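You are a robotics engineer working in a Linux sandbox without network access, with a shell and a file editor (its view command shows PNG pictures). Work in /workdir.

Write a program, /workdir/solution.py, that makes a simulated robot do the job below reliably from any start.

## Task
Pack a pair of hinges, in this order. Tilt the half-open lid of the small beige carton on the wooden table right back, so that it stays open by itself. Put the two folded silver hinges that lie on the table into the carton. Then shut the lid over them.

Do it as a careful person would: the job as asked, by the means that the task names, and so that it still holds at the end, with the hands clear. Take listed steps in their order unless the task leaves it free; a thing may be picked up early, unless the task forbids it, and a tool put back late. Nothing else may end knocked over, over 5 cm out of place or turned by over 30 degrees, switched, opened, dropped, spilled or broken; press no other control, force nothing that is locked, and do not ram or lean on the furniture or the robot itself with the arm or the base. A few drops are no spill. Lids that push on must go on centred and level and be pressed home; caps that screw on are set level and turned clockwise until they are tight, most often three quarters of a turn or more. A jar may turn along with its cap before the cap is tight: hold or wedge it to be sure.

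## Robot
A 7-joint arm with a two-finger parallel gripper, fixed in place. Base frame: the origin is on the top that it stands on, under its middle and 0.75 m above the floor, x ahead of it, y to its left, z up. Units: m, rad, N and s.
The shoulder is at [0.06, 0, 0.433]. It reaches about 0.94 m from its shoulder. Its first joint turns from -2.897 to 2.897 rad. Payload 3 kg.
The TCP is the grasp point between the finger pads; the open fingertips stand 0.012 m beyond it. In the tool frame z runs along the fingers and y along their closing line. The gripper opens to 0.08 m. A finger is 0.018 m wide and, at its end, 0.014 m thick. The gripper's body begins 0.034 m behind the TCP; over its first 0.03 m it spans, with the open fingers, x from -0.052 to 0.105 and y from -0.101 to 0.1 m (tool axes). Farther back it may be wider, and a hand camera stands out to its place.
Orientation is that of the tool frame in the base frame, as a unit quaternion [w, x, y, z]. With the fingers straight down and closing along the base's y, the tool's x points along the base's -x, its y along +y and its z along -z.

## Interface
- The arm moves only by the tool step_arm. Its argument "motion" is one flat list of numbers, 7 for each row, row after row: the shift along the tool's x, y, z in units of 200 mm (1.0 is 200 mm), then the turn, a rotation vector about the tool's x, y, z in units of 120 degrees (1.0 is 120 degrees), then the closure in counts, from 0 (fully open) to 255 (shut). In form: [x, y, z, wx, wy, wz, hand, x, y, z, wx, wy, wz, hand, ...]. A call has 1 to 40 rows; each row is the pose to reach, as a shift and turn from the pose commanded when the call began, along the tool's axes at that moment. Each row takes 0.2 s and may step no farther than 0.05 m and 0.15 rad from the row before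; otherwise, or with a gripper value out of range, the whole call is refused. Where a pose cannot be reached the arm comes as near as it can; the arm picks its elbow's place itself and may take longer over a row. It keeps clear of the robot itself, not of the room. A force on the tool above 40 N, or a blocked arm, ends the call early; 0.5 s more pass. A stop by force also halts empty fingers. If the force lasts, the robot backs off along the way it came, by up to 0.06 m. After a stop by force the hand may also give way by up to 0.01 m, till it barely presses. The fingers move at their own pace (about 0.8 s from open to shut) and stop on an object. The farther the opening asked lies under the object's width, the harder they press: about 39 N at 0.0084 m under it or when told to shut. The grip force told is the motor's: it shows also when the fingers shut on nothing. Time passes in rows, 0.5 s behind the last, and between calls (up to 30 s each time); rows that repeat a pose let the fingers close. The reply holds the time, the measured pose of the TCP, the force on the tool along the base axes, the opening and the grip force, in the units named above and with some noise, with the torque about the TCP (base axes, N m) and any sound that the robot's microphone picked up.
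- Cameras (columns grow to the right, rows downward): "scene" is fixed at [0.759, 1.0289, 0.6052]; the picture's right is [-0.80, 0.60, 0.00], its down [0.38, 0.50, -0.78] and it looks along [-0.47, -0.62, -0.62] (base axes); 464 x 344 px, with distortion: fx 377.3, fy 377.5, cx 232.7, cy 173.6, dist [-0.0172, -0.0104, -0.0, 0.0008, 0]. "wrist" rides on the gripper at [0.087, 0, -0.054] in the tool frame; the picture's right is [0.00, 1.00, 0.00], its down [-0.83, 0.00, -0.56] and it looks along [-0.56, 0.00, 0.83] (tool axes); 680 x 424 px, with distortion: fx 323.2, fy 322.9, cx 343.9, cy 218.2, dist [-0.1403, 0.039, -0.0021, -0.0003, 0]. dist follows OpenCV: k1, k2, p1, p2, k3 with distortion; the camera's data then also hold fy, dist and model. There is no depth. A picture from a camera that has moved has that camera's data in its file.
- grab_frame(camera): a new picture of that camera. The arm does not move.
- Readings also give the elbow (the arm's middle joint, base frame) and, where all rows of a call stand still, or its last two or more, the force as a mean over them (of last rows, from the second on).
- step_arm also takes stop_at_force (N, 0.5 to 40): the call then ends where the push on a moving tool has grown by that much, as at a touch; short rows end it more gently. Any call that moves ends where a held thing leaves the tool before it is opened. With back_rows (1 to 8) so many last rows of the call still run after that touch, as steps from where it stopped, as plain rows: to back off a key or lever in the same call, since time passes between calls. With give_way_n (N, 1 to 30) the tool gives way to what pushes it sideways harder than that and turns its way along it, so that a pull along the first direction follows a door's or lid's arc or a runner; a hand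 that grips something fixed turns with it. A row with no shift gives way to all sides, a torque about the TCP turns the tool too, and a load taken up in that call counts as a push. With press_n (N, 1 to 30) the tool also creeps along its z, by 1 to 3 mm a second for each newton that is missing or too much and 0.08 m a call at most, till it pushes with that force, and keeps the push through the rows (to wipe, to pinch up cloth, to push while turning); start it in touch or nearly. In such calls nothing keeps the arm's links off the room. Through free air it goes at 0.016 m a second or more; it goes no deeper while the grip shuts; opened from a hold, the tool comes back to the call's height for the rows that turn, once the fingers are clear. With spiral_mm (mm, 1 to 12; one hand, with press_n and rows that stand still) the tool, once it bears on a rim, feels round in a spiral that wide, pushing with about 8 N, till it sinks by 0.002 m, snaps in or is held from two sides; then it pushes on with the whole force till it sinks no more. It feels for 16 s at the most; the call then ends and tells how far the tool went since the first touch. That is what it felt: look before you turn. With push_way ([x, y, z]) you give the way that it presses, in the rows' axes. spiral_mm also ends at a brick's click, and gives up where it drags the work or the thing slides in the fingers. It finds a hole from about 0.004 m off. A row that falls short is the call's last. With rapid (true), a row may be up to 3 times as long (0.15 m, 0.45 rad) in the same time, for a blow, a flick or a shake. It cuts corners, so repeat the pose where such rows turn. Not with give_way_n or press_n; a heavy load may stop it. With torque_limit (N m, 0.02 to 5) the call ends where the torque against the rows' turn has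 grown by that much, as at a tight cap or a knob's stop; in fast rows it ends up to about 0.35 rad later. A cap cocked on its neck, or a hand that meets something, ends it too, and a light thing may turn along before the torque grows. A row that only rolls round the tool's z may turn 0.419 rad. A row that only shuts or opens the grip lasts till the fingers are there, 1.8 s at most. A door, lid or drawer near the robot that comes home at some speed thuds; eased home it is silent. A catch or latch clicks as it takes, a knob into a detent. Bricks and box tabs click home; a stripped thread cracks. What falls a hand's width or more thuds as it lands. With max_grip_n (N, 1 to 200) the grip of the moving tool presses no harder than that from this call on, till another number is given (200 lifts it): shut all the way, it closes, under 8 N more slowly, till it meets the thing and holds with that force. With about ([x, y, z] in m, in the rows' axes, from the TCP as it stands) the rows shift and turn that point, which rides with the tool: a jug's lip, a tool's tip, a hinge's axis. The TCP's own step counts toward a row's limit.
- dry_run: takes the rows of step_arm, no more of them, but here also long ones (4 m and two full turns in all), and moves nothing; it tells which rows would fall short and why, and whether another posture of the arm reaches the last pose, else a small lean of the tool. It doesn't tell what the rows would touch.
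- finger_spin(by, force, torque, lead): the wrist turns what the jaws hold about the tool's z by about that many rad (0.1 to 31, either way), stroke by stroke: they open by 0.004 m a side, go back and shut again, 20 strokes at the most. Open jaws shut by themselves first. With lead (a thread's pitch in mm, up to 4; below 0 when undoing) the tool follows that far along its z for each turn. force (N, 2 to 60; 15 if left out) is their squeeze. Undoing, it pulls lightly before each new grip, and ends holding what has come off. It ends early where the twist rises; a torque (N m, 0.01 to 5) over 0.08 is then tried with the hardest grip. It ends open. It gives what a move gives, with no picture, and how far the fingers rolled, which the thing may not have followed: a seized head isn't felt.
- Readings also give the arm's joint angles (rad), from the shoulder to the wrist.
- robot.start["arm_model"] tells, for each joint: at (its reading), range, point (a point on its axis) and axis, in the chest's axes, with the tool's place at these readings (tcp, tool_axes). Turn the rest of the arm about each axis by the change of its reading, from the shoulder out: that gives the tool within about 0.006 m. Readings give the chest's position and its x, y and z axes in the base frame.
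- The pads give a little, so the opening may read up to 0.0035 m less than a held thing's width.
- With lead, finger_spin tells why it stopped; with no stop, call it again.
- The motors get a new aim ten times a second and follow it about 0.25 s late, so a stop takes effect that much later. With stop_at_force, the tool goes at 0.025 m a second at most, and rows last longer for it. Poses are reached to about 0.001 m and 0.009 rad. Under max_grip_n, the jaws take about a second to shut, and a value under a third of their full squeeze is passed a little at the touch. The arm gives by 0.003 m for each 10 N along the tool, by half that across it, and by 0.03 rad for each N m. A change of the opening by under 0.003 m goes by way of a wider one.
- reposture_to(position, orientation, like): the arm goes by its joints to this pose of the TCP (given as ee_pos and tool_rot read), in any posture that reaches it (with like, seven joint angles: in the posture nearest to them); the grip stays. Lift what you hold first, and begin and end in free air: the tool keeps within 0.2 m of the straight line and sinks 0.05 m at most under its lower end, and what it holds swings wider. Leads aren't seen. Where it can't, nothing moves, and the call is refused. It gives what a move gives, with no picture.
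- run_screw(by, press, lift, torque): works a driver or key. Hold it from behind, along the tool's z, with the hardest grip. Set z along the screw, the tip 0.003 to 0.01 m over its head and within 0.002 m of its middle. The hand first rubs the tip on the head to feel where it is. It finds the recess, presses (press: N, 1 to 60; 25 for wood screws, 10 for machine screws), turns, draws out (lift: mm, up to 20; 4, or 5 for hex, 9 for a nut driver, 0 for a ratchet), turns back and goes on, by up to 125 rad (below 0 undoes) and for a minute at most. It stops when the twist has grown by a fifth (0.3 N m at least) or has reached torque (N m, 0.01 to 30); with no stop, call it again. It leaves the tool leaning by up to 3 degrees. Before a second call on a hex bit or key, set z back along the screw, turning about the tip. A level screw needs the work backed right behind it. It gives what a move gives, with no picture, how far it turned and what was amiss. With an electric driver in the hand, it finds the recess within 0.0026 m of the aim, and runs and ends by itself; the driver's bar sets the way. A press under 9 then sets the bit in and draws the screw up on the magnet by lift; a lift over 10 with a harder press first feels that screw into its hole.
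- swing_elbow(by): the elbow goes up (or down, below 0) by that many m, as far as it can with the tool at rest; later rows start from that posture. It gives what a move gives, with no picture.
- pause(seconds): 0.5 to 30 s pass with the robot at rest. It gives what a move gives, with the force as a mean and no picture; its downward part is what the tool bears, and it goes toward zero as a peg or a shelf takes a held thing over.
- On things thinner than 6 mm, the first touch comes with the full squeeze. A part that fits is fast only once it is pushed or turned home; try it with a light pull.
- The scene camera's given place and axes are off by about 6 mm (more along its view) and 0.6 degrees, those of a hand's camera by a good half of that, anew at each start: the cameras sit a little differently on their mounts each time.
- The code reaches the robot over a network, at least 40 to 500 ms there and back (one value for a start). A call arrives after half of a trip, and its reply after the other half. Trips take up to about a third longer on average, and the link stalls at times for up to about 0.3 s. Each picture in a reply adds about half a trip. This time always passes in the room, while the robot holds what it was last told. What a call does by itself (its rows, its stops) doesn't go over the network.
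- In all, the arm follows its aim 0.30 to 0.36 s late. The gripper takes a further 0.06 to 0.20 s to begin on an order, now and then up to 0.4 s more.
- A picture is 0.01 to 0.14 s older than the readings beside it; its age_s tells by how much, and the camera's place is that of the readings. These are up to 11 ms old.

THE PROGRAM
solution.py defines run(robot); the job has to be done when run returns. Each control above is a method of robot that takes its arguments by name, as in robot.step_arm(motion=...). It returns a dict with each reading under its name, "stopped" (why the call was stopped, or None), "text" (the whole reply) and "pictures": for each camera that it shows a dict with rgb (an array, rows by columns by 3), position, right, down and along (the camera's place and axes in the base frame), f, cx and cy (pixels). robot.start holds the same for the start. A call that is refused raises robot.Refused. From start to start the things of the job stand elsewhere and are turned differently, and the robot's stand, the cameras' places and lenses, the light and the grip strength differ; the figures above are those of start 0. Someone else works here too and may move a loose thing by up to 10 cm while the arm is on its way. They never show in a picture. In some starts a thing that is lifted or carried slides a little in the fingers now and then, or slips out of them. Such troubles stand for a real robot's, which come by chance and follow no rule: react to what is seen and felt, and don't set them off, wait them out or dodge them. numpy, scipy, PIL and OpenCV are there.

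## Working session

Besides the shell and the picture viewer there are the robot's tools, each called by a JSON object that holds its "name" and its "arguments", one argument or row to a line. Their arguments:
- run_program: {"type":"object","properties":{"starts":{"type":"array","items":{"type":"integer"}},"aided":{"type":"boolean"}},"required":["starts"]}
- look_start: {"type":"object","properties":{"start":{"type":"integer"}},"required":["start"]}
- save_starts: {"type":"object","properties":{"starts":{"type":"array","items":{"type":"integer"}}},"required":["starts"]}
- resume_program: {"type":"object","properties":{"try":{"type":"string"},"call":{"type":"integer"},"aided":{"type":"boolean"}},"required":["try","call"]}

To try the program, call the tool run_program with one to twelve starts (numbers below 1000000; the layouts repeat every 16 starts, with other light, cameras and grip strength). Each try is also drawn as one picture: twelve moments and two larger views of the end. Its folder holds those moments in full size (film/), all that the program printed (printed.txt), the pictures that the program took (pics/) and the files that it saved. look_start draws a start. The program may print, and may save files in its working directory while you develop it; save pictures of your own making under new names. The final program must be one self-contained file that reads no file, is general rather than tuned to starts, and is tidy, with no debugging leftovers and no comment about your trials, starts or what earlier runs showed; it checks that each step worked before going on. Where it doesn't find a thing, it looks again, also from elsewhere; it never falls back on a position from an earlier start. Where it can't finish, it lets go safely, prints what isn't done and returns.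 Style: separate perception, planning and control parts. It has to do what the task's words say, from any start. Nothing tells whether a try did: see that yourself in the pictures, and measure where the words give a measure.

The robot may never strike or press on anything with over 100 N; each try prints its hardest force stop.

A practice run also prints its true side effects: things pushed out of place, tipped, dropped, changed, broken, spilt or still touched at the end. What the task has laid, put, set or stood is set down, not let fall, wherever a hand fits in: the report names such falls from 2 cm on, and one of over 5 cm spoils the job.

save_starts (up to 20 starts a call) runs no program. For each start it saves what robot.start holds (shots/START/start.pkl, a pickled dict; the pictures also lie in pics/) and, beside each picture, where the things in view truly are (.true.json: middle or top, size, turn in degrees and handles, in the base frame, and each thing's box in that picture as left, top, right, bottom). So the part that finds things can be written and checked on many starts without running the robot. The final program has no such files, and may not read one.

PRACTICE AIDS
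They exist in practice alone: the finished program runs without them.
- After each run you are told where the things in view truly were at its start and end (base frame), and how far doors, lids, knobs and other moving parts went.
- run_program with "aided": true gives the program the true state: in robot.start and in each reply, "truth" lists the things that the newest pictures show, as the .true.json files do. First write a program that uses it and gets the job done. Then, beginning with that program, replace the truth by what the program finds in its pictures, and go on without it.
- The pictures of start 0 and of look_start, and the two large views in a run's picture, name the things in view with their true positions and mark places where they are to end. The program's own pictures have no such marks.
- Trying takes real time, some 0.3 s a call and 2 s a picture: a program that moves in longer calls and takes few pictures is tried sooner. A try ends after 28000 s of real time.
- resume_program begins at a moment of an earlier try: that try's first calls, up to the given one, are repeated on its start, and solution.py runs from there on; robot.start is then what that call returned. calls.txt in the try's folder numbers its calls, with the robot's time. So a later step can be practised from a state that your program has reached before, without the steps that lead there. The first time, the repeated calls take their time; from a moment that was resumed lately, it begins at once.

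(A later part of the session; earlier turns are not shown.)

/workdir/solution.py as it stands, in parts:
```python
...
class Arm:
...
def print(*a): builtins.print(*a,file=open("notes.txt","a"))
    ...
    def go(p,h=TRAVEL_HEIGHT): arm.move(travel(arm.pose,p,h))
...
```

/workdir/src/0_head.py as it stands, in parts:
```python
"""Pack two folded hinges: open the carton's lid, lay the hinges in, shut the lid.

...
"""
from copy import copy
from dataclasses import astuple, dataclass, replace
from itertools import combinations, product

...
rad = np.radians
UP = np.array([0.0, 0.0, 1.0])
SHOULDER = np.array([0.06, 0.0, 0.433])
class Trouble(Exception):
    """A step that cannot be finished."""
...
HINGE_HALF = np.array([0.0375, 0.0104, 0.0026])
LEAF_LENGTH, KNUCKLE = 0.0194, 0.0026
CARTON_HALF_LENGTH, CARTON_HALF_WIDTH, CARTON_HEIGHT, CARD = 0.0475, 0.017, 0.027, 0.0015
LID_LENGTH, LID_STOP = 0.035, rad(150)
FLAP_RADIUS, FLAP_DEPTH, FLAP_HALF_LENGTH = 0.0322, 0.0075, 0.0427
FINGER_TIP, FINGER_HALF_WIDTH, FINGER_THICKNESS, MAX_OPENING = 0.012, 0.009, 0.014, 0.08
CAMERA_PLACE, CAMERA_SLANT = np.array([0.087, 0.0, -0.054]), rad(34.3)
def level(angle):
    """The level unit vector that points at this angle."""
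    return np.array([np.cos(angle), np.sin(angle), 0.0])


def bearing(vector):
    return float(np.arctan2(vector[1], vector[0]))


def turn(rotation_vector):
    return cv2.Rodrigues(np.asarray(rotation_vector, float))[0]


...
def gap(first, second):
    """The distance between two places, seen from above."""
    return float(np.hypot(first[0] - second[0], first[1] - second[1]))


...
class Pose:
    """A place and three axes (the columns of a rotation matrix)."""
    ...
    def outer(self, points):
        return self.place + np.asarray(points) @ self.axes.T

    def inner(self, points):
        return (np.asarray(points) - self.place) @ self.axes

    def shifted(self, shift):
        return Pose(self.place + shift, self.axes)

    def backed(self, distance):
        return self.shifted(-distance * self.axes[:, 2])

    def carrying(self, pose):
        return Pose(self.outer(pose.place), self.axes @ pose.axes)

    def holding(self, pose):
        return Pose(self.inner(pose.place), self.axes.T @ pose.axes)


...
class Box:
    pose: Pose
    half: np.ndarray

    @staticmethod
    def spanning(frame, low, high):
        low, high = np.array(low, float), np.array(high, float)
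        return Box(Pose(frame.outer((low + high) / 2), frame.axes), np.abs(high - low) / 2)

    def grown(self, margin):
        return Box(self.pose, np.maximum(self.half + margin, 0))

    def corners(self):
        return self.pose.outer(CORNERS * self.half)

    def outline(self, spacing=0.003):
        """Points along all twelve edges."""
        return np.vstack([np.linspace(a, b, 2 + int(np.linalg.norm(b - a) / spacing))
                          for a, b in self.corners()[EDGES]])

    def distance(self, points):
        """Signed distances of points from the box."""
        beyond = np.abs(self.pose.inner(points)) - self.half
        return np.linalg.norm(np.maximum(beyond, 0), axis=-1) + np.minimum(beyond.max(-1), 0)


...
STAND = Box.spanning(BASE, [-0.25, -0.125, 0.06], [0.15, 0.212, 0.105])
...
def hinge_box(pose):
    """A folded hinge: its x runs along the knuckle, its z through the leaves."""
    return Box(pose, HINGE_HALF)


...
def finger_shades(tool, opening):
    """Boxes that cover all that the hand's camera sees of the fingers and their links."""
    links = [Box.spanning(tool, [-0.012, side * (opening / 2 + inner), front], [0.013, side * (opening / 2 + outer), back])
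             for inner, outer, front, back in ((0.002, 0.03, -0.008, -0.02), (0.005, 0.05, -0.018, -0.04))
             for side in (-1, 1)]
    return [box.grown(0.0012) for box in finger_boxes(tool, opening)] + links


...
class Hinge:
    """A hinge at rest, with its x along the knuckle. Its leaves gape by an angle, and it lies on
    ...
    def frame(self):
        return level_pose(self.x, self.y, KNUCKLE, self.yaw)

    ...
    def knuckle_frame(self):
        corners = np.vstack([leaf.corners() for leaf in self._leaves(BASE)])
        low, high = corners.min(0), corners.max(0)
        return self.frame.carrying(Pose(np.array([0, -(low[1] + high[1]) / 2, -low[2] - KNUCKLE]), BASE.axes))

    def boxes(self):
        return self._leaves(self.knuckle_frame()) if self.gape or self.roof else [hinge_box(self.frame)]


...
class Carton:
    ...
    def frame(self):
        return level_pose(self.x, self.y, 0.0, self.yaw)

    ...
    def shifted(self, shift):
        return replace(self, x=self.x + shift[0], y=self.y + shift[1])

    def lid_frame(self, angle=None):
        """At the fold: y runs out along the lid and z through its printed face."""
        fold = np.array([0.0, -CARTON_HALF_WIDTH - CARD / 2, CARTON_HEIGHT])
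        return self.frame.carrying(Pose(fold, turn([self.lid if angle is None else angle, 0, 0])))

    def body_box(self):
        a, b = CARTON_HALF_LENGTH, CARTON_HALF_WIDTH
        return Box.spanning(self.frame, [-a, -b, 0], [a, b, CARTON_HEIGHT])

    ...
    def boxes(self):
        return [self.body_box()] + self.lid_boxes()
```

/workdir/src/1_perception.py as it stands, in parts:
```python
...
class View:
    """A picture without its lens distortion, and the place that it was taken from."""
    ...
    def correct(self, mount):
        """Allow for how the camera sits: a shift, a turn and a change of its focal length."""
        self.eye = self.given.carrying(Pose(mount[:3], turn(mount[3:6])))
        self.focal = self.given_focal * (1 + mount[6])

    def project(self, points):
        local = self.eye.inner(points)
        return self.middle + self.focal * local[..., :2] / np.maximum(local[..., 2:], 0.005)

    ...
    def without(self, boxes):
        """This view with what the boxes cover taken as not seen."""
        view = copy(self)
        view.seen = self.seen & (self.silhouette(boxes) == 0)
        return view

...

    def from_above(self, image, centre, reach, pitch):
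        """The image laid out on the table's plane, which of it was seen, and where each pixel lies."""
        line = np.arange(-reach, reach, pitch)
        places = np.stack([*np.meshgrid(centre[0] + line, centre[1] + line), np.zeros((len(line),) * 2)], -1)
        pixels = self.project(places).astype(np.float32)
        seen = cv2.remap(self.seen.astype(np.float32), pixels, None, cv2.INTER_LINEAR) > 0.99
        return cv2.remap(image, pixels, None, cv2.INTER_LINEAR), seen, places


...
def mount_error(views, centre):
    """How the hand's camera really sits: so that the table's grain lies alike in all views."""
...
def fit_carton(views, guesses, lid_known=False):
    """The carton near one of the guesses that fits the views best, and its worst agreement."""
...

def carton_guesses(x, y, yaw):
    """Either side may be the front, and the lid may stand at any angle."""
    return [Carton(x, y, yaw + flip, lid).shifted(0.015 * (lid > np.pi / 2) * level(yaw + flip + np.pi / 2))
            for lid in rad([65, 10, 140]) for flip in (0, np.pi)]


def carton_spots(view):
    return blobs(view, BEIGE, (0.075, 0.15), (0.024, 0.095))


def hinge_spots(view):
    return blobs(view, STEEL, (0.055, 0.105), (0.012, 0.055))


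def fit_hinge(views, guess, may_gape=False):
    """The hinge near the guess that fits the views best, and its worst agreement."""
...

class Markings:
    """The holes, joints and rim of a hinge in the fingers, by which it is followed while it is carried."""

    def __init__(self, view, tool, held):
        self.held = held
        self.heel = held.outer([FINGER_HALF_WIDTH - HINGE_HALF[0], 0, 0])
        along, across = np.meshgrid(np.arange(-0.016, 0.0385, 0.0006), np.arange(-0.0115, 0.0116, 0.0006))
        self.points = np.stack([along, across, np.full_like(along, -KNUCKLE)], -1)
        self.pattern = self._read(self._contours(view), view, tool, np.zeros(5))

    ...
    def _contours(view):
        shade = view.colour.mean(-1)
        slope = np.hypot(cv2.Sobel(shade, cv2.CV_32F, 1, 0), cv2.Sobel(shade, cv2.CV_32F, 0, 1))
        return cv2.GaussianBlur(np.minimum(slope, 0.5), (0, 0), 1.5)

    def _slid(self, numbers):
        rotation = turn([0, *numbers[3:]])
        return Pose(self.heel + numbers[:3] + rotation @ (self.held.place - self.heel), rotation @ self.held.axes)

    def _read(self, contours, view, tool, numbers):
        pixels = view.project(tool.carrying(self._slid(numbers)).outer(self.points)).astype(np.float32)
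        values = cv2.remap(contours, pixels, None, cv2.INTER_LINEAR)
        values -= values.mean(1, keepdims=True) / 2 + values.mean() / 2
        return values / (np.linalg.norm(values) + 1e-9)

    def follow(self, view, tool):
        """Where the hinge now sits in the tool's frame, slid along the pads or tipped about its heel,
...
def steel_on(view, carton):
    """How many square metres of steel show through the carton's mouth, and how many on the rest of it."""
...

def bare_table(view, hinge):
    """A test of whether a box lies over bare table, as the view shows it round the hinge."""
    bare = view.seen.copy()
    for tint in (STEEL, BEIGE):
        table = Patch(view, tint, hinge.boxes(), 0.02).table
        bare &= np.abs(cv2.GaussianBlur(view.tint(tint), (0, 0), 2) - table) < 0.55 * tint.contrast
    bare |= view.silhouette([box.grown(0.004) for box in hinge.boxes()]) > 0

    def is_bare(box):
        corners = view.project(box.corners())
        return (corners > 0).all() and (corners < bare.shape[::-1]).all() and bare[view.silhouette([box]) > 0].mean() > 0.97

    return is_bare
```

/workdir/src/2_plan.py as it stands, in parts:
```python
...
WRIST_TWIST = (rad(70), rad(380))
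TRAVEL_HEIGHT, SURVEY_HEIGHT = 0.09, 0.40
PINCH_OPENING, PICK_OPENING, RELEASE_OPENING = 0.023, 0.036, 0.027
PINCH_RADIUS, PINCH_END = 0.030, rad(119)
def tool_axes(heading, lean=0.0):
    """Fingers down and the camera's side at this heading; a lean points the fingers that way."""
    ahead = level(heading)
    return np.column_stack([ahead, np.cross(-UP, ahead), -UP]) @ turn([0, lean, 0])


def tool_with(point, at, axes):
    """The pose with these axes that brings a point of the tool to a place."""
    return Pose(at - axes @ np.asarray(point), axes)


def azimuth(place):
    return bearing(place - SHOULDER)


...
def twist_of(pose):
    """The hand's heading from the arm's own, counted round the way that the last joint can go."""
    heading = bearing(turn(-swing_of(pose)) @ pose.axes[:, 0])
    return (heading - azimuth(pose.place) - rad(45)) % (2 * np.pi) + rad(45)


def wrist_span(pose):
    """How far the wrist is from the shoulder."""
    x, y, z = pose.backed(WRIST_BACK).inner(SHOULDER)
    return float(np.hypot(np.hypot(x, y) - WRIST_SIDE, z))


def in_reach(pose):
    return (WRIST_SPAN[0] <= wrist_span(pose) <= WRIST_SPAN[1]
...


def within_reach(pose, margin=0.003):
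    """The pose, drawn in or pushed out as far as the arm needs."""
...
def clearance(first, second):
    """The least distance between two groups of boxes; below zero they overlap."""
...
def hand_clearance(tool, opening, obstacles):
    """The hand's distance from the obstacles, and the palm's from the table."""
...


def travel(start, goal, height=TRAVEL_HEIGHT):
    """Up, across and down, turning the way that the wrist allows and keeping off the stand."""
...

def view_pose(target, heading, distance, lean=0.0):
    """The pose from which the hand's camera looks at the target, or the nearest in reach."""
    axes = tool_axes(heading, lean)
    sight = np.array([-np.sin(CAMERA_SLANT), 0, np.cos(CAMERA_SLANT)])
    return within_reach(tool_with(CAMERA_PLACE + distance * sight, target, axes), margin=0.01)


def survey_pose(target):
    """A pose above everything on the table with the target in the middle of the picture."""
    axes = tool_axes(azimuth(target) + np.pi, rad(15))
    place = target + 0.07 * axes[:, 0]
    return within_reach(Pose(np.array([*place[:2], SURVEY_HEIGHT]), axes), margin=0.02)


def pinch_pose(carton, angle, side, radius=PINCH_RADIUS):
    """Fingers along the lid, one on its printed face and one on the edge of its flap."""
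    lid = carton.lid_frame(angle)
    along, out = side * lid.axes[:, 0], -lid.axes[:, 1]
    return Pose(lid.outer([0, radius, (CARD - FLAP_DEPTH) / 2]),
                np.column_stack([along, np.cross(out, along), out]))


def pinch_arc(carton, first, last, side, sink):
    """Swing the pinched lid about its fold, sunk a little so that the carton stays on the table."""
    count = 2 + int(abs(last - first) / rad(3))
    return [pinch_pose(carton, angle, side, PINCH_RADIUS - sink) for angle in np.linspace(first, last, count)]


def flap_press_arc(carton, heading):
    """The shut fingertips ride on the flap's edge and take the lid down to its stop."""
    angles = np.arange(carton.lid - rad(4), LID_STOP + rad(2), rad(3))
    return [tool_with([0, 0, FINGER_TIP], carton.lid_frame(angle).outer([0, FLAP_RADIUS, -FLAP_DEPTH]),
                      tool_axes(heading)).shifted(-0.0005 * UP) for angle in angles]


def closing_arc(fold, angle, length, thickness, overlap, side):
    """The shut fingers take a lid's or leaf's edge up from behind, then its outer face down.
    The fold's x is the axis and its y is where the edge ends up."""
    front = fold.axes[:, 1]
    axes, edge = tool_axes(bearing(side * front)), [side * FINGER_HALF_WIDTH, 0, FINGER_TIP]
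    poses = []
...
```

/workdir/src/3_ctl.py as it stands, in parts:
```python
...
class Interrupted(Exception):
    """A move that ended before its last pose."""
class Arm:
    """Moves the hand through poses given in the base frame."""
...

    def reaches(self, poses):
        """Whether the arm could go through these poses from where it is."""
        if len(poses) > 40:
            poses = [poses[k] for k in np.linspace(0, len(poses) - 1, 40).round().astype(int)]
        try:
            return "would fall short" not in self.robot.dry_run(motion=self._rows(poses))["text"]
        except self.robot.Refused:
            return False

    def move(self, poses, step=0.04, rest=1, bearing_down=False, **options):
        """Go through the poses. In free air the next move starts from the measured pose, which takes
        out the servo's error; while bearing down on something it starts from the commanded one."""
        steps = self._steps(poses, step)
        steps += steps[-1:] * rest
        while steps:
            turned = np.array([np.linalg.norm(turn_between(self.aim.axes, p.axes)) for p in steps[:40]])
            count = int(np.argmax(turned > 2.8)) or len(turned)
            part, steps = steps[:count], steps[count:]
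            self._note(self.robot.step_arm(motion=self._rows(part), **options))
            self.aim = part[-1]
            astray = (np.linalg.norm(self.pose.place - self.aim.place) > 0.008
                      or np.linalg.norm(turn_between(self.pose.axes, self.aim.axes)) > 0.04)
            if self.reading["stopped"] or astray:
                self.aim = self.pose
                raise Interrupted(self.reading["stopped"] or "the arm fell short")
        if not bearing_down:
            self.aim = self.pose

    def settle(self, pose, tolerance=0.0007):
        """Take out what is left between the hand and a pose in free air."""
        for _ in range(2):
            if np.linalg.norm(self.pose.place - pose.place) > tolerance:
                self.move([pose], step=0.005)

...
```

```bash
cd /workdir && cat > dev/edit1.py <<'E'
s=open('/workdir/src/2_plan.py').read()
s=s.replace("TRAVEL_HEIGHT, SURVEY_HEIGHT = 0.09, 0.40","TRAVEL_HEIGHT, SURVEY_HEIGHT = 0.09, 0.43")
a=s.index('def view_pose')
s=s[:a]+'''def view_pose(target, heading, distance, lean=0.0):
    """The pose from which the hand's camera looks at the target, or the nearest in reach."""
    twist = np.clip((heading - azimuth(target) - rad(45)) % (2 * np.pi) + rad(45), rad(85), rad(365))
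    sight = np.array([-np.sin(CAMERA_SLANT), 0, np.cos(CAMERA_SLANT)])
    pose = tool_with(CAMERA_PLACE + distance * sight, target, tool_axes(azimuth(target) + twist, lean))
    return within_reach(pose.shifted(max(0.0, TRAVEL_HEIGHT - pose.place[2]) * UP), margin=0.01)


def survey_poses(target, twist):
    """Two poses above everything on the table that look at the target from different sides."""
    poses = [view_pose(target, azimuth(target) + twist, 0.53, lean) for lean in rad([45, 15])]
    return [within_reach(pose.shifted((SURVEY_HEIGHT - pose.place[2]) * UP), margin=0.02) for pose in poses]


def handy_heading(place, axis):
    """Of the two headings along an axis, the one nearer to the middle of the wrist's range."""
    return min((axis, axis + np.pi), key=lambda h: abs(twist_of(Pose(place, tool_axes(h))) - rad(215)))


def lid_view(carton):
    """From behind one end the outline tells the lid's angle best."""
    ahead = level(handy_heading(carton.place, carton.yaw)) - 1.5 * carton.frame.axes[:, 1]
    return view_pose(carton.frame.outer([0, -0.01, 0.03]), bearing(ahead), 0.19)


def tip_toward(axes, way):
    """The corner, edge or face of the shut fingertips that lies farthest along a way."""
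    tips = np.array([[x * FINGER_HALF_WIDTH, y * FINGER_THICKNESS, FINGER_TIP] for x in (-1, 1) for y in (-1, 1)])
    ahead = tips @ axes.T @ way
    return tips[ahead > ahead.max() - 0.0002].mean(0)


def first_in_reach(paths):
    for path in paths:
        if all(in_reach(pose) for pose in path):
            return path
    raise Trouble("it is out of the arm's reach")


def stances(place, axis):
    """(heading, lean) along an axis: upright first, then leaning outward for a longer reach."""
    heading = handy_heading(place, axis)
    for lean in rad([0, 10, 20, 30]):
        for way in (heading, heading + np.pi):
            yield way, lean * np.sign(np.cos(way - azimuth(place)))


def pinch_arc(carton):
    """Fingers along the lid, one on its printed face and one on the edge of its flap, swinging it
    about its fold for as far as the palm stays off the table."""
    def pinch(angle, heading, lean):
        lid = carton.lid_frame(angle)
        along, out = level(heading), -lid.axes[:, 1]
        return Pose(lid.outer([0, PINCH_RADIUS, (CARD - FLAP_DEPTH) / 2]),
                    np.column_stack([along, np.cross(out, along), out]) @ turn([0, lean, 0]))

    angles = np.linspace(carton.lid, PINCH_END, 2 + int(abs(PINCH_END - carton.lid) / rad(3)))
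    return first_in_reach([pinch(angle, *stance) for angle in angles] for stance in stances(carton.place, carton.yaw))


def flap_press_arc(carton):
    """The shut fingertips ride on the flap's edge and take the lid down to its stop."""
    edges = [carton.lid_frame(angle).outer([0, FLAP_RADIUS, -FLAP_DEPTH]) - 0.0005 * UP
             for angle in np.arange(carton.lid - rad(4), LID_STOP + rad(2), rad(3))]
    holds = (tool_axes(*stance) for stance in stances(carton.place, carton.yaw))
    return first_in_reach([tool_with(tip_toward(axes, -UP), edge, axes) for edge in edges] for axes in holds)


def closing_arc(fold, angle, length, thickness, overlap):
    """The shut fingers take a lid's or leaf's edge up from behind, then its outer face down.
    The fold's x is the axis and its y is where the edge ends up."""
    front, touches = fold.axes[:, 1], []
    for now in np.linspace(angle, 0, 2 + int(angle / rad(6))):
        swung = Pose(fold.place, fold.axes @ turn([now, 0, 0]))
        touch = (swung.outer([0, length, thickness]) - overlap * UP if now > np.pi / 2
                 else swung.outer([0, length - overlap, thickness]))
        touches.append(np.maximum(touch, [-np.inf, -np.inf, 0.002]))
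    touches.insert(0, touches[0] - 0.008 * front + (0.008 * UP if angle < rad(60) else 0))
    across = handy_heading(fold.place, bearing(front))
    holds = (tool_axes(*stance) for stance in [(across, 0.0), *stances(fold.place, bearing(fold.axes[:, 0]))])
    return first_in_reach([tool_with(tip_toward(axes, front - UP), touch, axes) for touch in touches] for axes in holds)


def shutting_arc(carton):
    return closing_arc(carton.lid_frame(0.0), carton.lid, LID_LENGTH, CARD, 0.007)


def folding_arc(hinge):
    return closing_arc(hinge.knuckle_frame(), hinge.gape, LEAF_LENGTH, KNUCKLE, 0.005)


def squeeze_pose(hinge):
    """Fingers on the table on both sides of a hinge's middle."""
    holds = (tool_axes(*stance) for stance in stances(hinge.place, hinge.yaw))
    return first_in_reach([tool_with(tip_toward(axes, -UP), hinge.place + 0.0005 * UP, axes)] for axes in holds)[0]


def pick_pose(hinge, heading, lean):
    """Grip a hinge across one end, with the rest of it pointing to the camera's side."""
    ahead = level(hinge.yaw) * np.sign(np.cos(heading - hinge.yaw))
    heel = hinge.place - (HINGE_HALF[0] - 0.001) * ahead
    return tool_with([-FINGER_HALF_WIDTH, 0, FINGER_TIP], heel, tool_axes(bearing(ahead), lean))


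def hover_over(pose, height):
    return within_reach(pose.shifted(height * UP), margin=0.0)


def pick_choices(hinge, obstacles, room=0.003):
    """(heading, lean) of the grips that the hand fits into and reaches, the best first."""
    choices = []
    for heading, lean in product((hinge.yaw, hinge.yaw + np.pi), rad([10, 5, 15, 0, 20, 25])):
        pose = pick_pose(hinge, heading, lean)
        if in_reach(pose):
            free = min(hand_clearance(p, PICK_OPENING, obstacles) for p in (pose, hover_over(pose, 0.025)))
            if free > room:
                cost = abs(lean - rad(9)) - 40 * min(free, 0.012) + 20 * max(0, wrist_span(pose) - 0.70)
                choices.append((cost, heading, lean))
    return [choice[1:] for choice in sorted(choices)]


def drag_touches(hinge, obstacles):
    """Poses in which the shut fingertips press on a hinge, the most upright first."""
    for lean, along in product(rad([0, 10, 15, 20, 25, 30, 40]), (0, -0.014, 0.014, -0.026, 0.026)):
        poses = []
        for heading in azimuth(hinge.place) + rad(np.arange(0, 360, 15)):
            axes = tool_axes(heading, lean)
            poses.append(tool_with(tip_toward(axes, -UP), hinge.frame.outer([along, 0, KNUCKLE]), axes))
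        rooms = [(min(hand_clearance(p, 0.0, obstacles) for p in (pose, pose.backed(0.02))), k)
                 for k, pose in enumerate(poses) if in_reach(pose)]
        if rooms and max(rooms)[0] > 0.003:
            yield poses[max(rooms)[1]]


def drag_path(hinge, obstacles, is_bare):
    """The poses of the shortest slide over bare table to where the hinge can be gripped, or None."""
    def slide(distance, way, twist, share):
        return Hinge(*(hinge.place + share * distance * level(way))[:2], hinge.yaw + share * twist)

    moves = sorted(product((0.025, 0.045, 0.07, 0.1), rad(np.arange(0, 360, 30)), rad([0, -30, 30, -60, 60])),
                   key=lambda move: move[0] + 0.04 * abs(move[2]))
    room = min(0.004, clearance(hinge.boxes(), obstacles)) - 0.001
    for touch in islice(drag_touches(hinge, obstacles), 3):
        for move in moves:
            hinges = [slide(*move, share) for share in np.linspace(0, 1, 6)]
            path = [h.frame.carrying(hinge.frame.holding(touch)) for h in hinges]
            if (all(in_reach(pose) for pose in path) and is_bare(hinge_box(hinges[-1].frame).grown(0.008))
                    and all(clearance(h.boxes(), obstacles) > room for h in hinges[:0:-1])
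                    and all(hand_clearance(pose, 0.0, obstacles) > 0.002 for pose in path[:0:-1])
                    and pick_choices(hinges[-1], obstacles, room=0.007)):
                return path
    return None


def placing_pose(carton, held, heading, floor):
    """The fingers don't fit into the carton: they stay over its rim and slant the hinge's free end
    down to the floor, no more steeply than they must. Returns None where no slant will do."""
    ahead = level(carton.yaw) * np.sign(np.cos(heading - carton.yaw))
    toe, obstacles = held.outer([HINGE_HALF[0], 0, KNUCKLE]), carton.boxes()
    for lift, slant in product((0.0, 0.004, 0.008, 0.012), rad(np.arange(16, 38))):
        at = carton.place + (HINGE_HALF[0] - 0.001) * ahead + (floor + lift) * UP
        pose = tool_with(toe, at, tool_axes(bearing(ahead), -slant) @ held.axes.T)
        if in_reach(pose) and hand_clearance(pose, RELEASE_OPENING, obstacles) > 0.0015:
            return pose
    return None


def best_placing(carton, held, floor, hand):
    """The placing pose that turns the wrist least from where the hand is, or None."""
    poses = [placing_pose(carton, held, carton.yaw + flip, floor) for flip in (0, np.pi)]
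    return min((pose for pose in poses if pose is not None), default=None,
               key=lambda pose: abs(twist_of(pose) - twist_of(hand)) + 100 * max(0, wrist_span(pose) - 0.70))
'''
open('/workdir/src/2_plan.py','w').write(s)
s=open('/workdir/src/0_head.py').read()
s=s.replace("from itertools import combinations, product","from itertools import combinations, islice, product")
open('/workdir/src/0_head.py','w').write(s)
s=open('/workdir/src/3_ctl.py').read()
a=s.index('    def reaches'); b=s.index('    def move')
s=s[:a]+s[b:]
a=s.index('    def settle')
s=s[:a]+'''    def go(self, pose, height=TRAVEL_HEIGHT):
        self.move(travel(self.pose, pose, height))

    def settle(self, pose, tolerance=0.0007):
        """Take out what is left between the hand and a pose in free air."""
        for _ in range(2):
            if np.linalg.norm(self.pose.place - pose.place) > tolerance:
                self.move([pose], step=0.005)

    def touch_down(self, pose, force, guarded=0.006):
        """Come down to a pose, the last of the way slowly and only until the hand meets something.
        Returns the height that was left."""
        if self.pose.place[2] > pose.place[2] + guarded + 0.002:
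            self.move([pose.shifted(guarded * UP)], step=0.012)
            self.settle(pose.shifted(guarded * UP))
        try:
            self.move([pose], step=0.003, bearing_down=True, stop_at_force=force)
        except Interrupted:
            pass
        return self.pose.place[2] - pose.place[2]

    def press_along(self, poses, force):
        """Bear down with a steady force, and keep it through the poses."""
        down = [float(value) for value in -UP @ self.aim.axes]
        self.move(poses[:1] * 5 + poses, step=0.005, bearing_down=True, press_n=force, push_way=down)

    def set_fingers(self, opening):
        """The opening for the moves to come."""
        self.closure = float(np.clip(255 * (1 - opening / MAX_OPENING), 0, 255))

    def grip(self, opening, force=200, rest=3):
        """Move the fingers alone."""
        self.set_fingers(opening)
        self.move([self.aim], rest=rest, bearing_down=True, max_grip_n=force)

    def picture(self, camera):
        reading = self.robot.grab_frame(camera=camera)
        self._note(reading)
        return reading["pictures"][camera]
'''
open('/workdir/src/3_ctl.py','w').write(s)
s=open('/workdir/src/1_perception.py').read()
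a=s.index('class Markings')
s=s[:a]+'''def carton_in(view, last, lid_known):
    """The carton where it last was or else anywhere in the view, or None."""
    best, agreement = fit_carton([view], [last], lid_known)
    if agreement < 0.85:
        for spot in carton_spots(view)[:3]:
            if gap(spot, last.place) < 0.2:
                other, other_agreement = fit_carton([view], carton_guesses(*spot, [last.lid]), lid_known)
                if other_agreement > agreement:
                    best, agreement = other, other_agreement
    return best if agreement > 0.62 else None


def hinges_in(view, least):
    """The hinges in a view that agree at least so well with a folded one, the likeliest first."""
    fits = sorted((fit_hinge([view], Hinge(*spot)) for spot in hinge_spots(view)[:10]), key=lambda fit: -fit[1])
    return [hinge for hinge, agreement in fits if agreement > least]


def on_table(views, least):
    """The carton, or None, and the hinges that two views from different sides show in the same places.
    What lies lower or higher than the table seems to shift between them."""
    first, second = (hinges_in(view, least) for view in views)
    hinges = [hinge for hinge in second if any(gap(hinge.place, other.place) < 0.014 for other in first)]
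    spots = [spot for spot in carton_spots(views[1]) if any(gap(spot, other) < 0.05 for other in carton_spots(views[0]))]
    carton, agreement = max((fit_carton(views, carton_guesses(*spot)) for spot in spots[:3]),
                            key=lambda fit: fit[1], default=(None, 0.0))
    return carton if agreement > 0.66 else None, hinges


'''+s[a:]
s=s.replace("def carton_guesses(x, y, yaw):","def carton_guesses(x, y, yaw, lids=(rad(65), rad(10), rad(140))):").replace("for lid in rad([65, 10, 140]) for flip","for lid in lids for flip")
s=s.replace("def on_table(views, least):","def things_on_table(views, least):")
s=s.replace('''    spots = [spot for spot in carton_spots(views[1]) if any(gap(spot, other) < 0.05 for other in carton_spots(views[0]))]
''','''    first, second = (carton_spots(view) for view in views)
    spots = [spot for spot in second if any(gap(spot, other) < 0.05 for other in first)]
''')
s=s.replace('''    def from_above(self, image, centre, reach, pitch):
        """The image laid out on the table's plane, which of it was seen, and where each pixel lies."""
        line = np.arange(-reach, reach, pitch)
        places = np.stack([*np.meshgrid(centre[0] + line, centre[1] + line), np.zeros((len(line),) * 2)], -1)''','''    def contours(self):
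        shade = self.colour.mean(-1)
        slope = np.hypot(cv2.Sobel(shade, cv2.CV_32F, 1, 0), cv2.Sobel(shade, cv2.CV_32F, 0, 1))
        return cv2.GaussianBlur(np.minimum(slope, 0.5), (0, 0), 1.5)

    def sample(self, image, points):
        """The image's values at a grid of points."""
        return cv2.remap(image, self.project(points).astype(np.float32), None, cv2.INTER_LINEAR)

    def from_above(self, image, centre, reach, pitch):
        """The image laid out on the table's plane, which of it was seen, and where each pixel lies."""
        line = np.arange(-reach, reach, pitch)
        places = np.stack([*np.meshgrid(centre[0] + line, centre[1] + line), np.zeros((len(line),) * 2)], -1)''')
s=s.replace('''        pixels = self.project(places).astype(np.float32)
        seen = cv2.remap(self.seen.astype(np.float32), pixels, None, cv2.INTER_LINEAR) > 0.99
        return cv2.remap(image, pixels, None, cv2.INTER_LINEAR), seen, places''','''        return self.sample(image, places), self.sample(self.seen.astype(np.float32), places) > 0.99, places''')
a=s.index('    @staticmethod\n    def _contours'); b=s.index('    def _slid')
s=s[:a]+s[b:]
s=s.replace("self._contours(view)","view.contours()")
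s=s.replace('''        pixels = view.project(tool.carrying(self._slid(numbers)).outer(self.points)).astype(np.float32)
        values = cv2.remap(contours, pixels, None, cv2.INTER_LINEAR)
        values -= values.mean(1, keepdims=True) / 2 + values.mean() / 2
        return values / (np.linalg.norm(values) + 1e-9)''','''        return pattern_of(view.sample(contours, tool.carrying(self._slid(numbers)).outer(self.points)))''')
s=s.replace('''class Markings:''','''def pattern_of(values):
    """A grid of values as a unit vector, with less weight on lines that run all along its rows."""
    values = values - values.mean(1, keepdims=True) / 2 - values.mean() / 2
    return values / (np.linalg.norm(values) + 1e-9)


class Markings:''')
s=s.replace('''def bare_table''','''def stack_height(views, carton):
    """The height of the uppermost thing in the carton: where its markings meet in two views."""
    along, across = np.meshgrid(np.arange(-0.03, 0.03, 0.0005), np.arange(-0.011, 0.011, 0.0005))
    contours = [view.contours() for view in views]

    def likeness(height):
        points = carton.frame.outer(np.stack([along, across, np.full_like(along, height)], -1))
        return np.vdot(*(pattern_of(view.sample(image, points)) for view, image in zip(views, contours)))

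    return max(np.arange(0.003, 0.022, 0.0005), key=likeness)


def bare_table''')
open('/workdir/src/1_perception.py','w').write(s)
E
python dev/edit1.py && cat > src/4_job.py <<'E'


# ======================================================================================
# The job
# ======================================================================================

LID_OPEN, LID_SHUT = rad(141), rad(4)
HELD_WIDTH = (0.017, 0.025)


class Job:
    """Each step looks, acts and is tried again until a new look shows that it is done."""

    def __init__(self, robot):
        self.arm = Arm(robot)
        self.mount = None
        self.carton = None
        self.hinges = []
        self.packed = 0
        self.fallen = False
        self.picked_at = None
        self.done = []

    def run(self):
        self.repeat(self.find_carton, 4, "the carton was not found")
        self.repeat(self.open_lid, 8, "the lid is not tilted right back")
        self.done.append("open the lid")
        self.repeat(self.pack_hinge, 16, "a hinge could not be put into the carton")
        if self.packed >= 2:
            self.done.append("put both hinges in")
        self.repeat(self.shut_lid, 5, "the lid is not shut")
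        self.done.append("shut the lid")

    def repeat(self, step, tries, failure):
        for _ in range(tries):
            try:
                if step():
                    return
            except Interrupted as reason:
                print(f"Trying again: {reason}")
                self.let_go()
        raise Trouble(failure)

    def let_go(self):
        """Put a held hinge back, free the fingers and rise."""
        arm, place, self.picked_at = self.arm, self.picked_at, None
        with suppress(Interrupted):
            if place is not None and self.holds_hinge():
                arm.go(hover_over(place, 0.04))
                arm.touch_down(place, 5, guarded=0.035)
            elif place is not None:
                self.note_fall()
        with suppress(Interrupted):
            if arm.opening > 0.002:
                arm.grip(min(arm.opening + 0.012, MAX_OPENING))
            arm.move([hover_over(arm.pose, max(0.02, TRAVEL_HEIGHT - arm.pose.place[2]))], step=0.015, max_grip_n=200)

    # Looking

    def look(self, pose=None, height=TRAVEL_HEIGHT):
        if pose is not None:
            self.arm.go(pose, height)
        view = View(self.arm.picture("wrist"))
        if self.mount is not None:
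            view.correct(self.mount)
        return view.without(finger_shades(self.arm.pose, self.arm.opening))

    def search_places(self, near):
        """Where to look: the given place, what the scene camera hints at, then all round its middle."""
        if near is not None:
            yield near
        scene = View(self.arm.picture("scene"))
        hinges = [hinge.place for hinge in hinges_in(scene, 0.78)[:2]]
        cartons = [np.array([x, y, 0.0]) for x, y, _ in carton_spots(scene)]
        middle = scene.on_table(scene.middle[None])[0]
        focus = np.mean(hinges, 0) if hinges and near is None else middle
        places = [focus] + hinges + sorted(cartons, key=lambda place: gap(place, focus))[:2]
        places += [middle + 0.25 * level(azimuth(middle) + quarter * np.pi / 2) for quarter in range(4)]
        for count, place in enumerate(places):
            if 0.15 < gap(place, SHOULDER) < 0.95 and all(gap(place, other) > 0.08 for other in places[:count]):
                yield place

    def surveys(self, near=None):
        """Look down on one place after another, and give the views, the carton and the loose hinges."""
        for place in self.search_places(near):
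            twist = rad(90 if twist_of(self.arm.pose) < np.pi else 270)
            with suppress(Interrupted):
                views = [self.look(pose, SURVEY_HEIGHT) for pose in survey_poses(place, twist)]
                carton, hinges = things_on_table(views, 0.62 if self.fallen else 0.82)
                box = (carton or self.carton).body_box() if carton or self.carton else STAND
                yield views, carton, [hinge for hinge in hinges if box.distance(hinge.frame.place) > 0]

    def find_carton(self):
        """Find the carton from above and measure it from three sides. The first time, these views
        also tell how the camera sits on the hand."""
        for high_views, carton, hinges in self.surveys(self.carton and self.carton.place):
            if carton:
                break
        else:
            return False
        if self.picked_at is None:
            self.hinges = hinges[:2 - self.packed]
        twists = sorted(rad([90, 180, 270]), key=lambda twist: abs(twist - twist_of(self.arm.pose)))
        views = [self.look(view_pose(carton.place + 0.02 * UP, azimuth(carton.place) + twist, distance, lean))
                 for twist, distance, lean in zip(twists, (0.24, 0.2, 0.2), (0.0, 0.2, 0.1))]
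        if self.mount is None:
            self.mount = mount_error(high_views + views, carton.place)
            for view in views:
                view.correct(self.mount)
        self.carton, agreement = fit_carton(views, [carton] + carton_guesses(carton.x, carton.y, carton.yaw))
        return agreement > 0.75

    def update_carton(self, view, lid_known=True):
        """Measure the carton anew, seeking it if it is gone. Returns whether it is where it was."""
        last, carton = self.carton, carton_in(view, self.carton, lid_known)
        if carton is None:
            self.repeat(self.find_carton, 3, "the carton was lost from sight")
        else:
            self.carton = carton
        if self.carton.lid > LID_OPEN:
            self.carton = replace(self.carton, lid=LID_STOP)
        return carton is not None and gap(carton.place, last.place) < 0.008 and np.cos(carton.yaw - last.yaw) > 0.99

    def measure_lid(self):
        """The lid's angle, from a view that is aimed at the carton."""
        for _ in range(3):
            if self.update_carton(self.look(lid_view(self.carton)), lid_known=False):
                break
        return self.carton.lid

    # The lid

    def open_lid(self):
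        self.arm.set_fingers(PINCH_OPENING)
        angle = self.measure_lid()
        if angle < rad(48):
            raise Trouble("the lid is too low for the fingers to take it")
        if angle < rad(108):
            self.swing_lid()
        elif angle < LID_OPEN:
            self.press_lid()
        return angle >= LID_OPEN

    def swing_lid(self):
        """The empty carton is lighter than its fold is stiff, so the pinched lid is also pressed down
        to keep the carton standing."""
        arm = self.arm
        if not self.update_carton(self.look(pinch_arc(self.carton)[0].backed(0.035))):
            return
        arc = pinch_arc(self.carton)
        arm.move([arc[0].backed(0.022)], step=0.01)
        arm.move(arc[:1], step=0.006, stop_at_force=5)
        arm.settle(arc[0])
        arm.grip(0.0, force=8, rest=5)
        if 0.004 < arm.opening < 0.013:
            arm.press_along(arc, 4)
        arm.grip(0.02)
        arm.move([within_reach(arm.pose.backed(0.035))])

    def press_lid(self):
        arc = flap_press_arc(self.carton)
        self.arm.set_fingers(0.0)
        self.arm.go(hover_over(arc[0], 0.012))
        self.arm.move(arc, step=0.004)

    def shut_lid(self):
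        arm = self.arm
        arm.set_fingers(0.0)
        if self.measure_lid() < LID_SHUT:
            return True
        if self.update_carton(self.look(hover_over(shutting_arc(self.carton)[0], 0.06))):
            arc = shutting_arc(self.carton)
            arm.move([hover_over(arc[0], 0.02), arc[0]], step=0.012)
            arm.settle(arc[0])
            arm.move(arc[1:-1], step=0.005, bearing_down=True)
            arm.touch_down(arc[-1].shifted(-0.002 * UP), 4)
        return False

    # The hinges

    def obstacles(self):
        return self.carton.boxes() + [STAND] + [box for hinge in self.hinges[1:] for box in hinge.boxes()]

    def holds_hinge(self):
        return HELD_WIDTH[0] < self.arm.opening < HELD_WIDTH[1] and self.arm.closure > 250

    def note_fall(self):
        """A hinge left the fingers: it is sought next, under the hand."""
        self.fallen = True
        self.hinges.insert(0, Hinge(*self.arm.pose.outer([0.03, 0, 0])[:2], bearing(self.arm.pose.axes[:, 0])))

    def pack_hinge(self):
        """One step toward having the next hinge in the carton. Returns True when none is left."""
        if not self.hinges and (self.packed >= 2 or not self.find_hinges()):
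            return True
        view = self.sight_hinge()
        if view is None:
            return False
        hinge = self.hinges[0]
        if not hinge.folded:
            self.fold(hinge)
        elif choices := pick_choices(hinge, self.obstacles()):
            markings = self.pick(*choices[0])
            if markings:
                self.lay_in(markings)
        else:
            self.drag(hinge)
        return False

    def find_hinges(self):
        for _, _, hinges in self.surveys(self.carton.place):
            if hinges:
                self.hinges = hinges[:2 - self.packed]
                return True
        return False

    def sight_hinge(self):
        """Bring the next hinge and the carton up to date from nearby. Returns the view, or None if the
        hinge is gone."""
        last, others = self.hinges[0], self.hinges[1:]
        heading = handy_heading(last.place, last.yaw)
        self.arm.set_fingers(PICK_OPENING)
        view = self.look(view_pose(last.place, heading, 0.28, rad(25)))
        self.carton = carton_in(view, self.carton, lid_known=True) or self.carton
        seen = [hinge for hinge in hinges_in(view, 0.62 if self.fallen else 0.8)
                if gap(hinge.place, last.place) < 0.16 and self.carton.body_box().distance(hinge.frame.place) > 0
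                and all(gap(hinge.place, other.place) > 0.02 for other in others)]
        if seen:
            hinge = min(seen, key=lambda hinge: gap(hinge.place, last.place))
            self.hinges[0] = self.inspect(hinge) if self.fallen else hinge
        if not seen or self.hinges[0] is None:
            self.hinges.pop(0)
            if self.fallen:
                self.count_packed()
            return None
        return view

    def inspect(self, hinge):
        """A fall may have spread the leaves: measure the hinge from three sides."""
        heading = handy_heading(hinge.place, hinge.yaw)
        views = [self.look(view_pose(hinge.place, heading + aside, 0.18)) for aside in rad([-55, 55, 0])]
        hinge, agreement = fit_hinge(views, hinge, may_gape=True)
        return hinge if agreement > 0.6 else None

    def count_packed(self):
        """Count the hinges in the carton by the height of their stack."""
        heading = handy_heading(self.carton.place, self.carton.yaw)
        views = [self.look(view_pose(self.carton.place, heading, 0.19, lean)) for lean in rad([0, 40])]
        self.update_carton(views[1])
        if steel_on(views[1], self.carton)[0] > 4e-4:
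            self.packed = max(self.packed, 1 if stack_height(views, self.carton) < CARD + 3 * KNUCKLE else 2)

    def fold(self, hinge):
        arm = self.arm
        if hinge.roof or hinge.gape > rad(160):
            pose = squeeze_pose(hinge)
            arm.set_fingers(0.055)
            arm.go(hover_over(pose, 0.04))
            arm.touch_down(pose, 5, guarded=0.03)
            arm.grip(0.0, force=8, rest=8)
            arm.grip(0.045)
            arm.move([pose.shifted(0.012 * UP), pose.shifted(0.012 * UP + 0.025 * pose.axes[:, 1])], step=0.005)
        else:
            arc = folding_arc(hinge)
            arm.set_fingers(0.0)
            arm.go(hover_over(arc[0], 0.035))
            arm.touch_down(arc[0], 5, guarded=0.02)
            arm.move(arc[1:-1], step=0.004, bearing_down=True)
            arm.touch_down(arc[-1], 4)

    def drag(self, hinge):
        """Slide a hinge that the fingers can't take to where they can."""
        view = self.look(view_pose(hinge.place, azimuth(hinge.place) + rad(270), 0.33, rad(30)))
        path = drag_path(hinge, self.obstacles(), bare_table(view, hinge))
        if path is None:
            raise Trouble("a hinge lies where the fingers can't get at it")
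        self.arm.set_fingers(0.0)
        self.arm.go(within_reach(path[0].backed(0.04), margin=0.0))
        self.arm.move([path[0].backed(0.008)], step=0.01)
        if abs(self.arm.touch_down(path[0].shifted(-0.001 * UP), 3, guarded=0.01)) < 0.004:
            self.arm.press_along(path, 4)
            end = path[-1].carrying(path[0].holding(hinge.frame))
            self.hinges[0] = Hinge(*end.place[:2], bearing(end.axes[:, 0]))
        self.arm.move([within_reach(self.arm.pose.backed(0.03), margin=0.0)], step=0.01)

    def pick(self, heading, lean):
        """Grip the next hinge. Returns its markings, or None if it isn't in the fingers."""
        arm, last = self.arm, self.hinges[0]
        arm.set_fingers(PICK_OPENING)
        hinge, agreement = fit_hinge([self.look(hover_over(pick_pose(last, heading, lean), 0.05))], last)
        if agreement < 0.8 or gap(hinge.place, last.place) > 0.008:
            return None
        pose = pick_pose(hinge, heading, lean)
        arm.move([hover_over(pose, 0.025)], step=0.015)
        if arm.touch_down(pose, 6, guarded=0.008) > 0.0025:
            return None
        arm.grip(0.0)
        view = self.look()
        hinge, agreement = fit_hinge([view], hinge)
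        if agreement < 0.8 or not self.holds_hinge():
            self.let_go()
            return None
        self.hinges.pop(0)
        self.picked_at = pose
        along = hinge.yaw if np.cos(hinge.yaw - heading) > 0 else hinge.yaw + np.pi
        return Markings(view, arm.pose, arm.pose.holding(Pose(hinge.frame.place, tool_axes(along))))

    def check_carry(self, markings):
        """Measure the carried hinge and the carton. Returns the hinge's pose in the tool's frame."""
        view = self.look()
        if not self.holds_hinge():
            raise Interrupted("the hinge left the fingers")
        held, _ = markings.follow(view, self.arm.pose)
        self.update_carton(view.without([hinge_box(self.arm.pose.carrying(held)).grown(0.002)]))
        return held

    def lay_in(self, markings):
        arm, held = self.arm, markings.held
        floor = CARD + 0.001 + 2 * KNUCKLE * self.packed
        arm.move([hover_over(self.picked_at, 0.02)], step=0.01)
        pose = best_placing(self.carton, held, floor, arm.pose)
        for _ in range(5):
            if pose is None:
                break
            arm.go(hover_over(pose, 0.06))
            held = self.check_carry(markings)
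            aimed, pose = pose, best_placing(self.carton, held, floor, arm.pose)
            if pose is None or gap(pose.place, aimed.place) > 0.012 or pose.axes[:, 0] @ aimed.axes[:, 0] < 0.97:
                continue
            if arm.touch_down(pose, 4, guarded=0.034) < 0.007:
                toe = arm.pose.carrying(self.check_carry(markings)).outer([HINGE_HALF[0], 0, 0])
                if np.all(np.abs(self.carton.frame.inner(toe)) < [0.047, 0.0055, 0.022]):
                    return self.release(pose)
            arm.move([hover_over(arm.pose, 0.04)], step=0.012)
        raise Interrupted("the hinge could not be brought into the carton")

    def release(self, pose):
        """Let the hinge's heel down and see that all of it lies inside."""
        self.arm.grip(RELEASE_OPENING)
        self.picked_at = None
        self.arm.move([hover_over(pose, 0.04)], step=0.015)
        view = self.look(view_pose(self.carton.place + 0.01 * UP, bearing(pose.axes[:, 0]), 0.18, rad(15)))
        self.update_carton(view)
        inside, outside = steel_on(view, self.carton)
        beside = [hinge for hinge in hinges_in(view, 0.62) if 0 < self.carton.body_box().distance(hinge.frame.place) < 0.08
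                  and all(gap(hinge.place, other.place) > 0.02 for other in self.hinges)]
        if inside > 4e-4 and outside < 1e-4 and not beside:
            self.packed += 1
        else:
            self.fallen = True
            self.hinges.insert(0, beside[0] if beside else Hinge(self.carton.x, self.carton.y, self.carton.yaw))


def run(robot):
    job = Job(robot)
    try:
        job.run()
    except (Trouble, robot.Refused) as reason:
        print(f"Stopped: {reason}.")
    with suppress(Interrupted, robot.Refused):
        job.let_go()
        job.arm.move([hover_over(job.arm.pose, 0.08)])
    left = [step for step in ("open the lid", "put both hinges in", "shut the lid") if step not in job.done]
    print("Not done: " + ", ".join(left) + "." if left else "Both hinges are in the carton and its lid is shut.")
E
sed -i 's/^from copy import copy/from contextlib import suppress\nfrom copy import copy/' src/0_head.py
cat > dev/spy.py <<'E'


import pickle as _pickle, time as _time, builtins as _b
_LOG=[]
def _note(*a): _b.print(*a,file=open('notes.txt','a'))
def _fmt(x):
    if isinstance(x,Carton): return 'C(%.4f,%.4f,%.1f,lid %.1f)'%(x.x,x.y,np.degrees(x.yaw)%360,np.degrees(x.lid))
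    if isinstance(x,Hinge): return 'H(%.4f,%.4f,%.1f%s)'%(x.x,x.y,np.degrees(x.yaw)%180,(' gape %.0f roof %d'%(np.degrees(x.gape),x.roof)) if x.gape or x.roof else '')
    if isinstance(x,Pose): return 'P(%.4f,%.4f,%.4f p%.0f)'%(*x.place,np.degrees(np.arcsin(x.axes[2,0])))
    if isinstance(x,(tuple,list)): return '['+' '.join(_fmt(y) for y in x[:6])+']'
    if isinstance(x,(float,np.floating)): return '%.3g'%x
    if isinstance(x,np.ndarray): return str(np.round(x*1000,1))
    return str(x) if x is None or isinstance(x,(bool,int,np.bool_)) else type(x).__name__
class _Spy:
    def __init__(s,r): s.r=r; s.start=r.start; s.Refused=r.Refused; s.last=r.start; s.n=0; _LOG.append(('start',{},r.start))
    def __getattr__(s,k):
        def f(**kw):
            d=getattr(s.r,k)(**kw); s.last=d; s.n+=1; _LOG.append((k,kw,d))
            if d.get('stopped'): _note('      ! call',s.n,d['stopped'][:70],d['contact_force'])
            for l in d['text'].split('\n'):
                if 'sound' in l or 'thud' in l: _note('      ! call',s.n,l[:100])
            if k=='grab_frame' and 'truth' in d and kw['camera']=='wrist':
                T=d['truth']; _note('      truth',s.n,[(t['top'][:2],t['yaw']%360-180) for t in T if t['name']=='hinge carton' and 'top' in t],[t['now'] for t in T if t['name']=='carton lid'],[(t['centre'],(t['yaw']+90)%180,t['tilt']) for t in T if t['name']=='butt hinge'],[t['now'] for t in T if t['name']=='hinge leaf' and t['now']<178] or '')
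            return d
        return f
_S=[None]
def _trace(owner,name,pre=False):
    g=getattr(owner,name) if owner else globals()[name]
    def f(*a,**k):
        if pre: _note('%s  (call %d, t=%.0f)'%(name,_S[0].n,_S[0].last['time']))
        r=g(*a,**k)
        if not pre: _note('   ',name,_fmt(r))
        return r
    setattr(owner,name,f) if owner else globals().__setitem__(name,f)
for _n in ('find_carton','swing_lid','press_lid','shut_lid','sight_hinge','fold','drag','pick','lay_in','release','let_go','count_packed','find_hinges'): _trace(Job,_n,True)
for _n in ('things_on_table','mount_error','carton_in','steel_on','stack_height','pick_choices'): _trace(None,_n) if _n!='pick_choices' else None
_trace(Job,'inspect'); _trace(Markings,'follow'); _trace(Arm,'touch_down')
_run=run
def run(robot):
    _S[0]=_Spy(robot)
    try: _run(_S[0])
    finally: _pickle.dump(_LOG,open('calls.pkl','wb'))
E
cat > dev/build.sh <<'E'
#!/bin/sh
cd /workdir; cat src/0_head.py src/1_perception.py src/2_plan.py src/3_ctl.py src/4_job.py $@ > solution.py; python -m pyflakes solution.py 2>/dev/null; python -c "import ast;ast.parse(open('solution.py').read())"
E
chmod +x dev/build.sh; dev/build.sh dev/spy.py; wc -l solution.py
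```

```text
1354 solution.py
```

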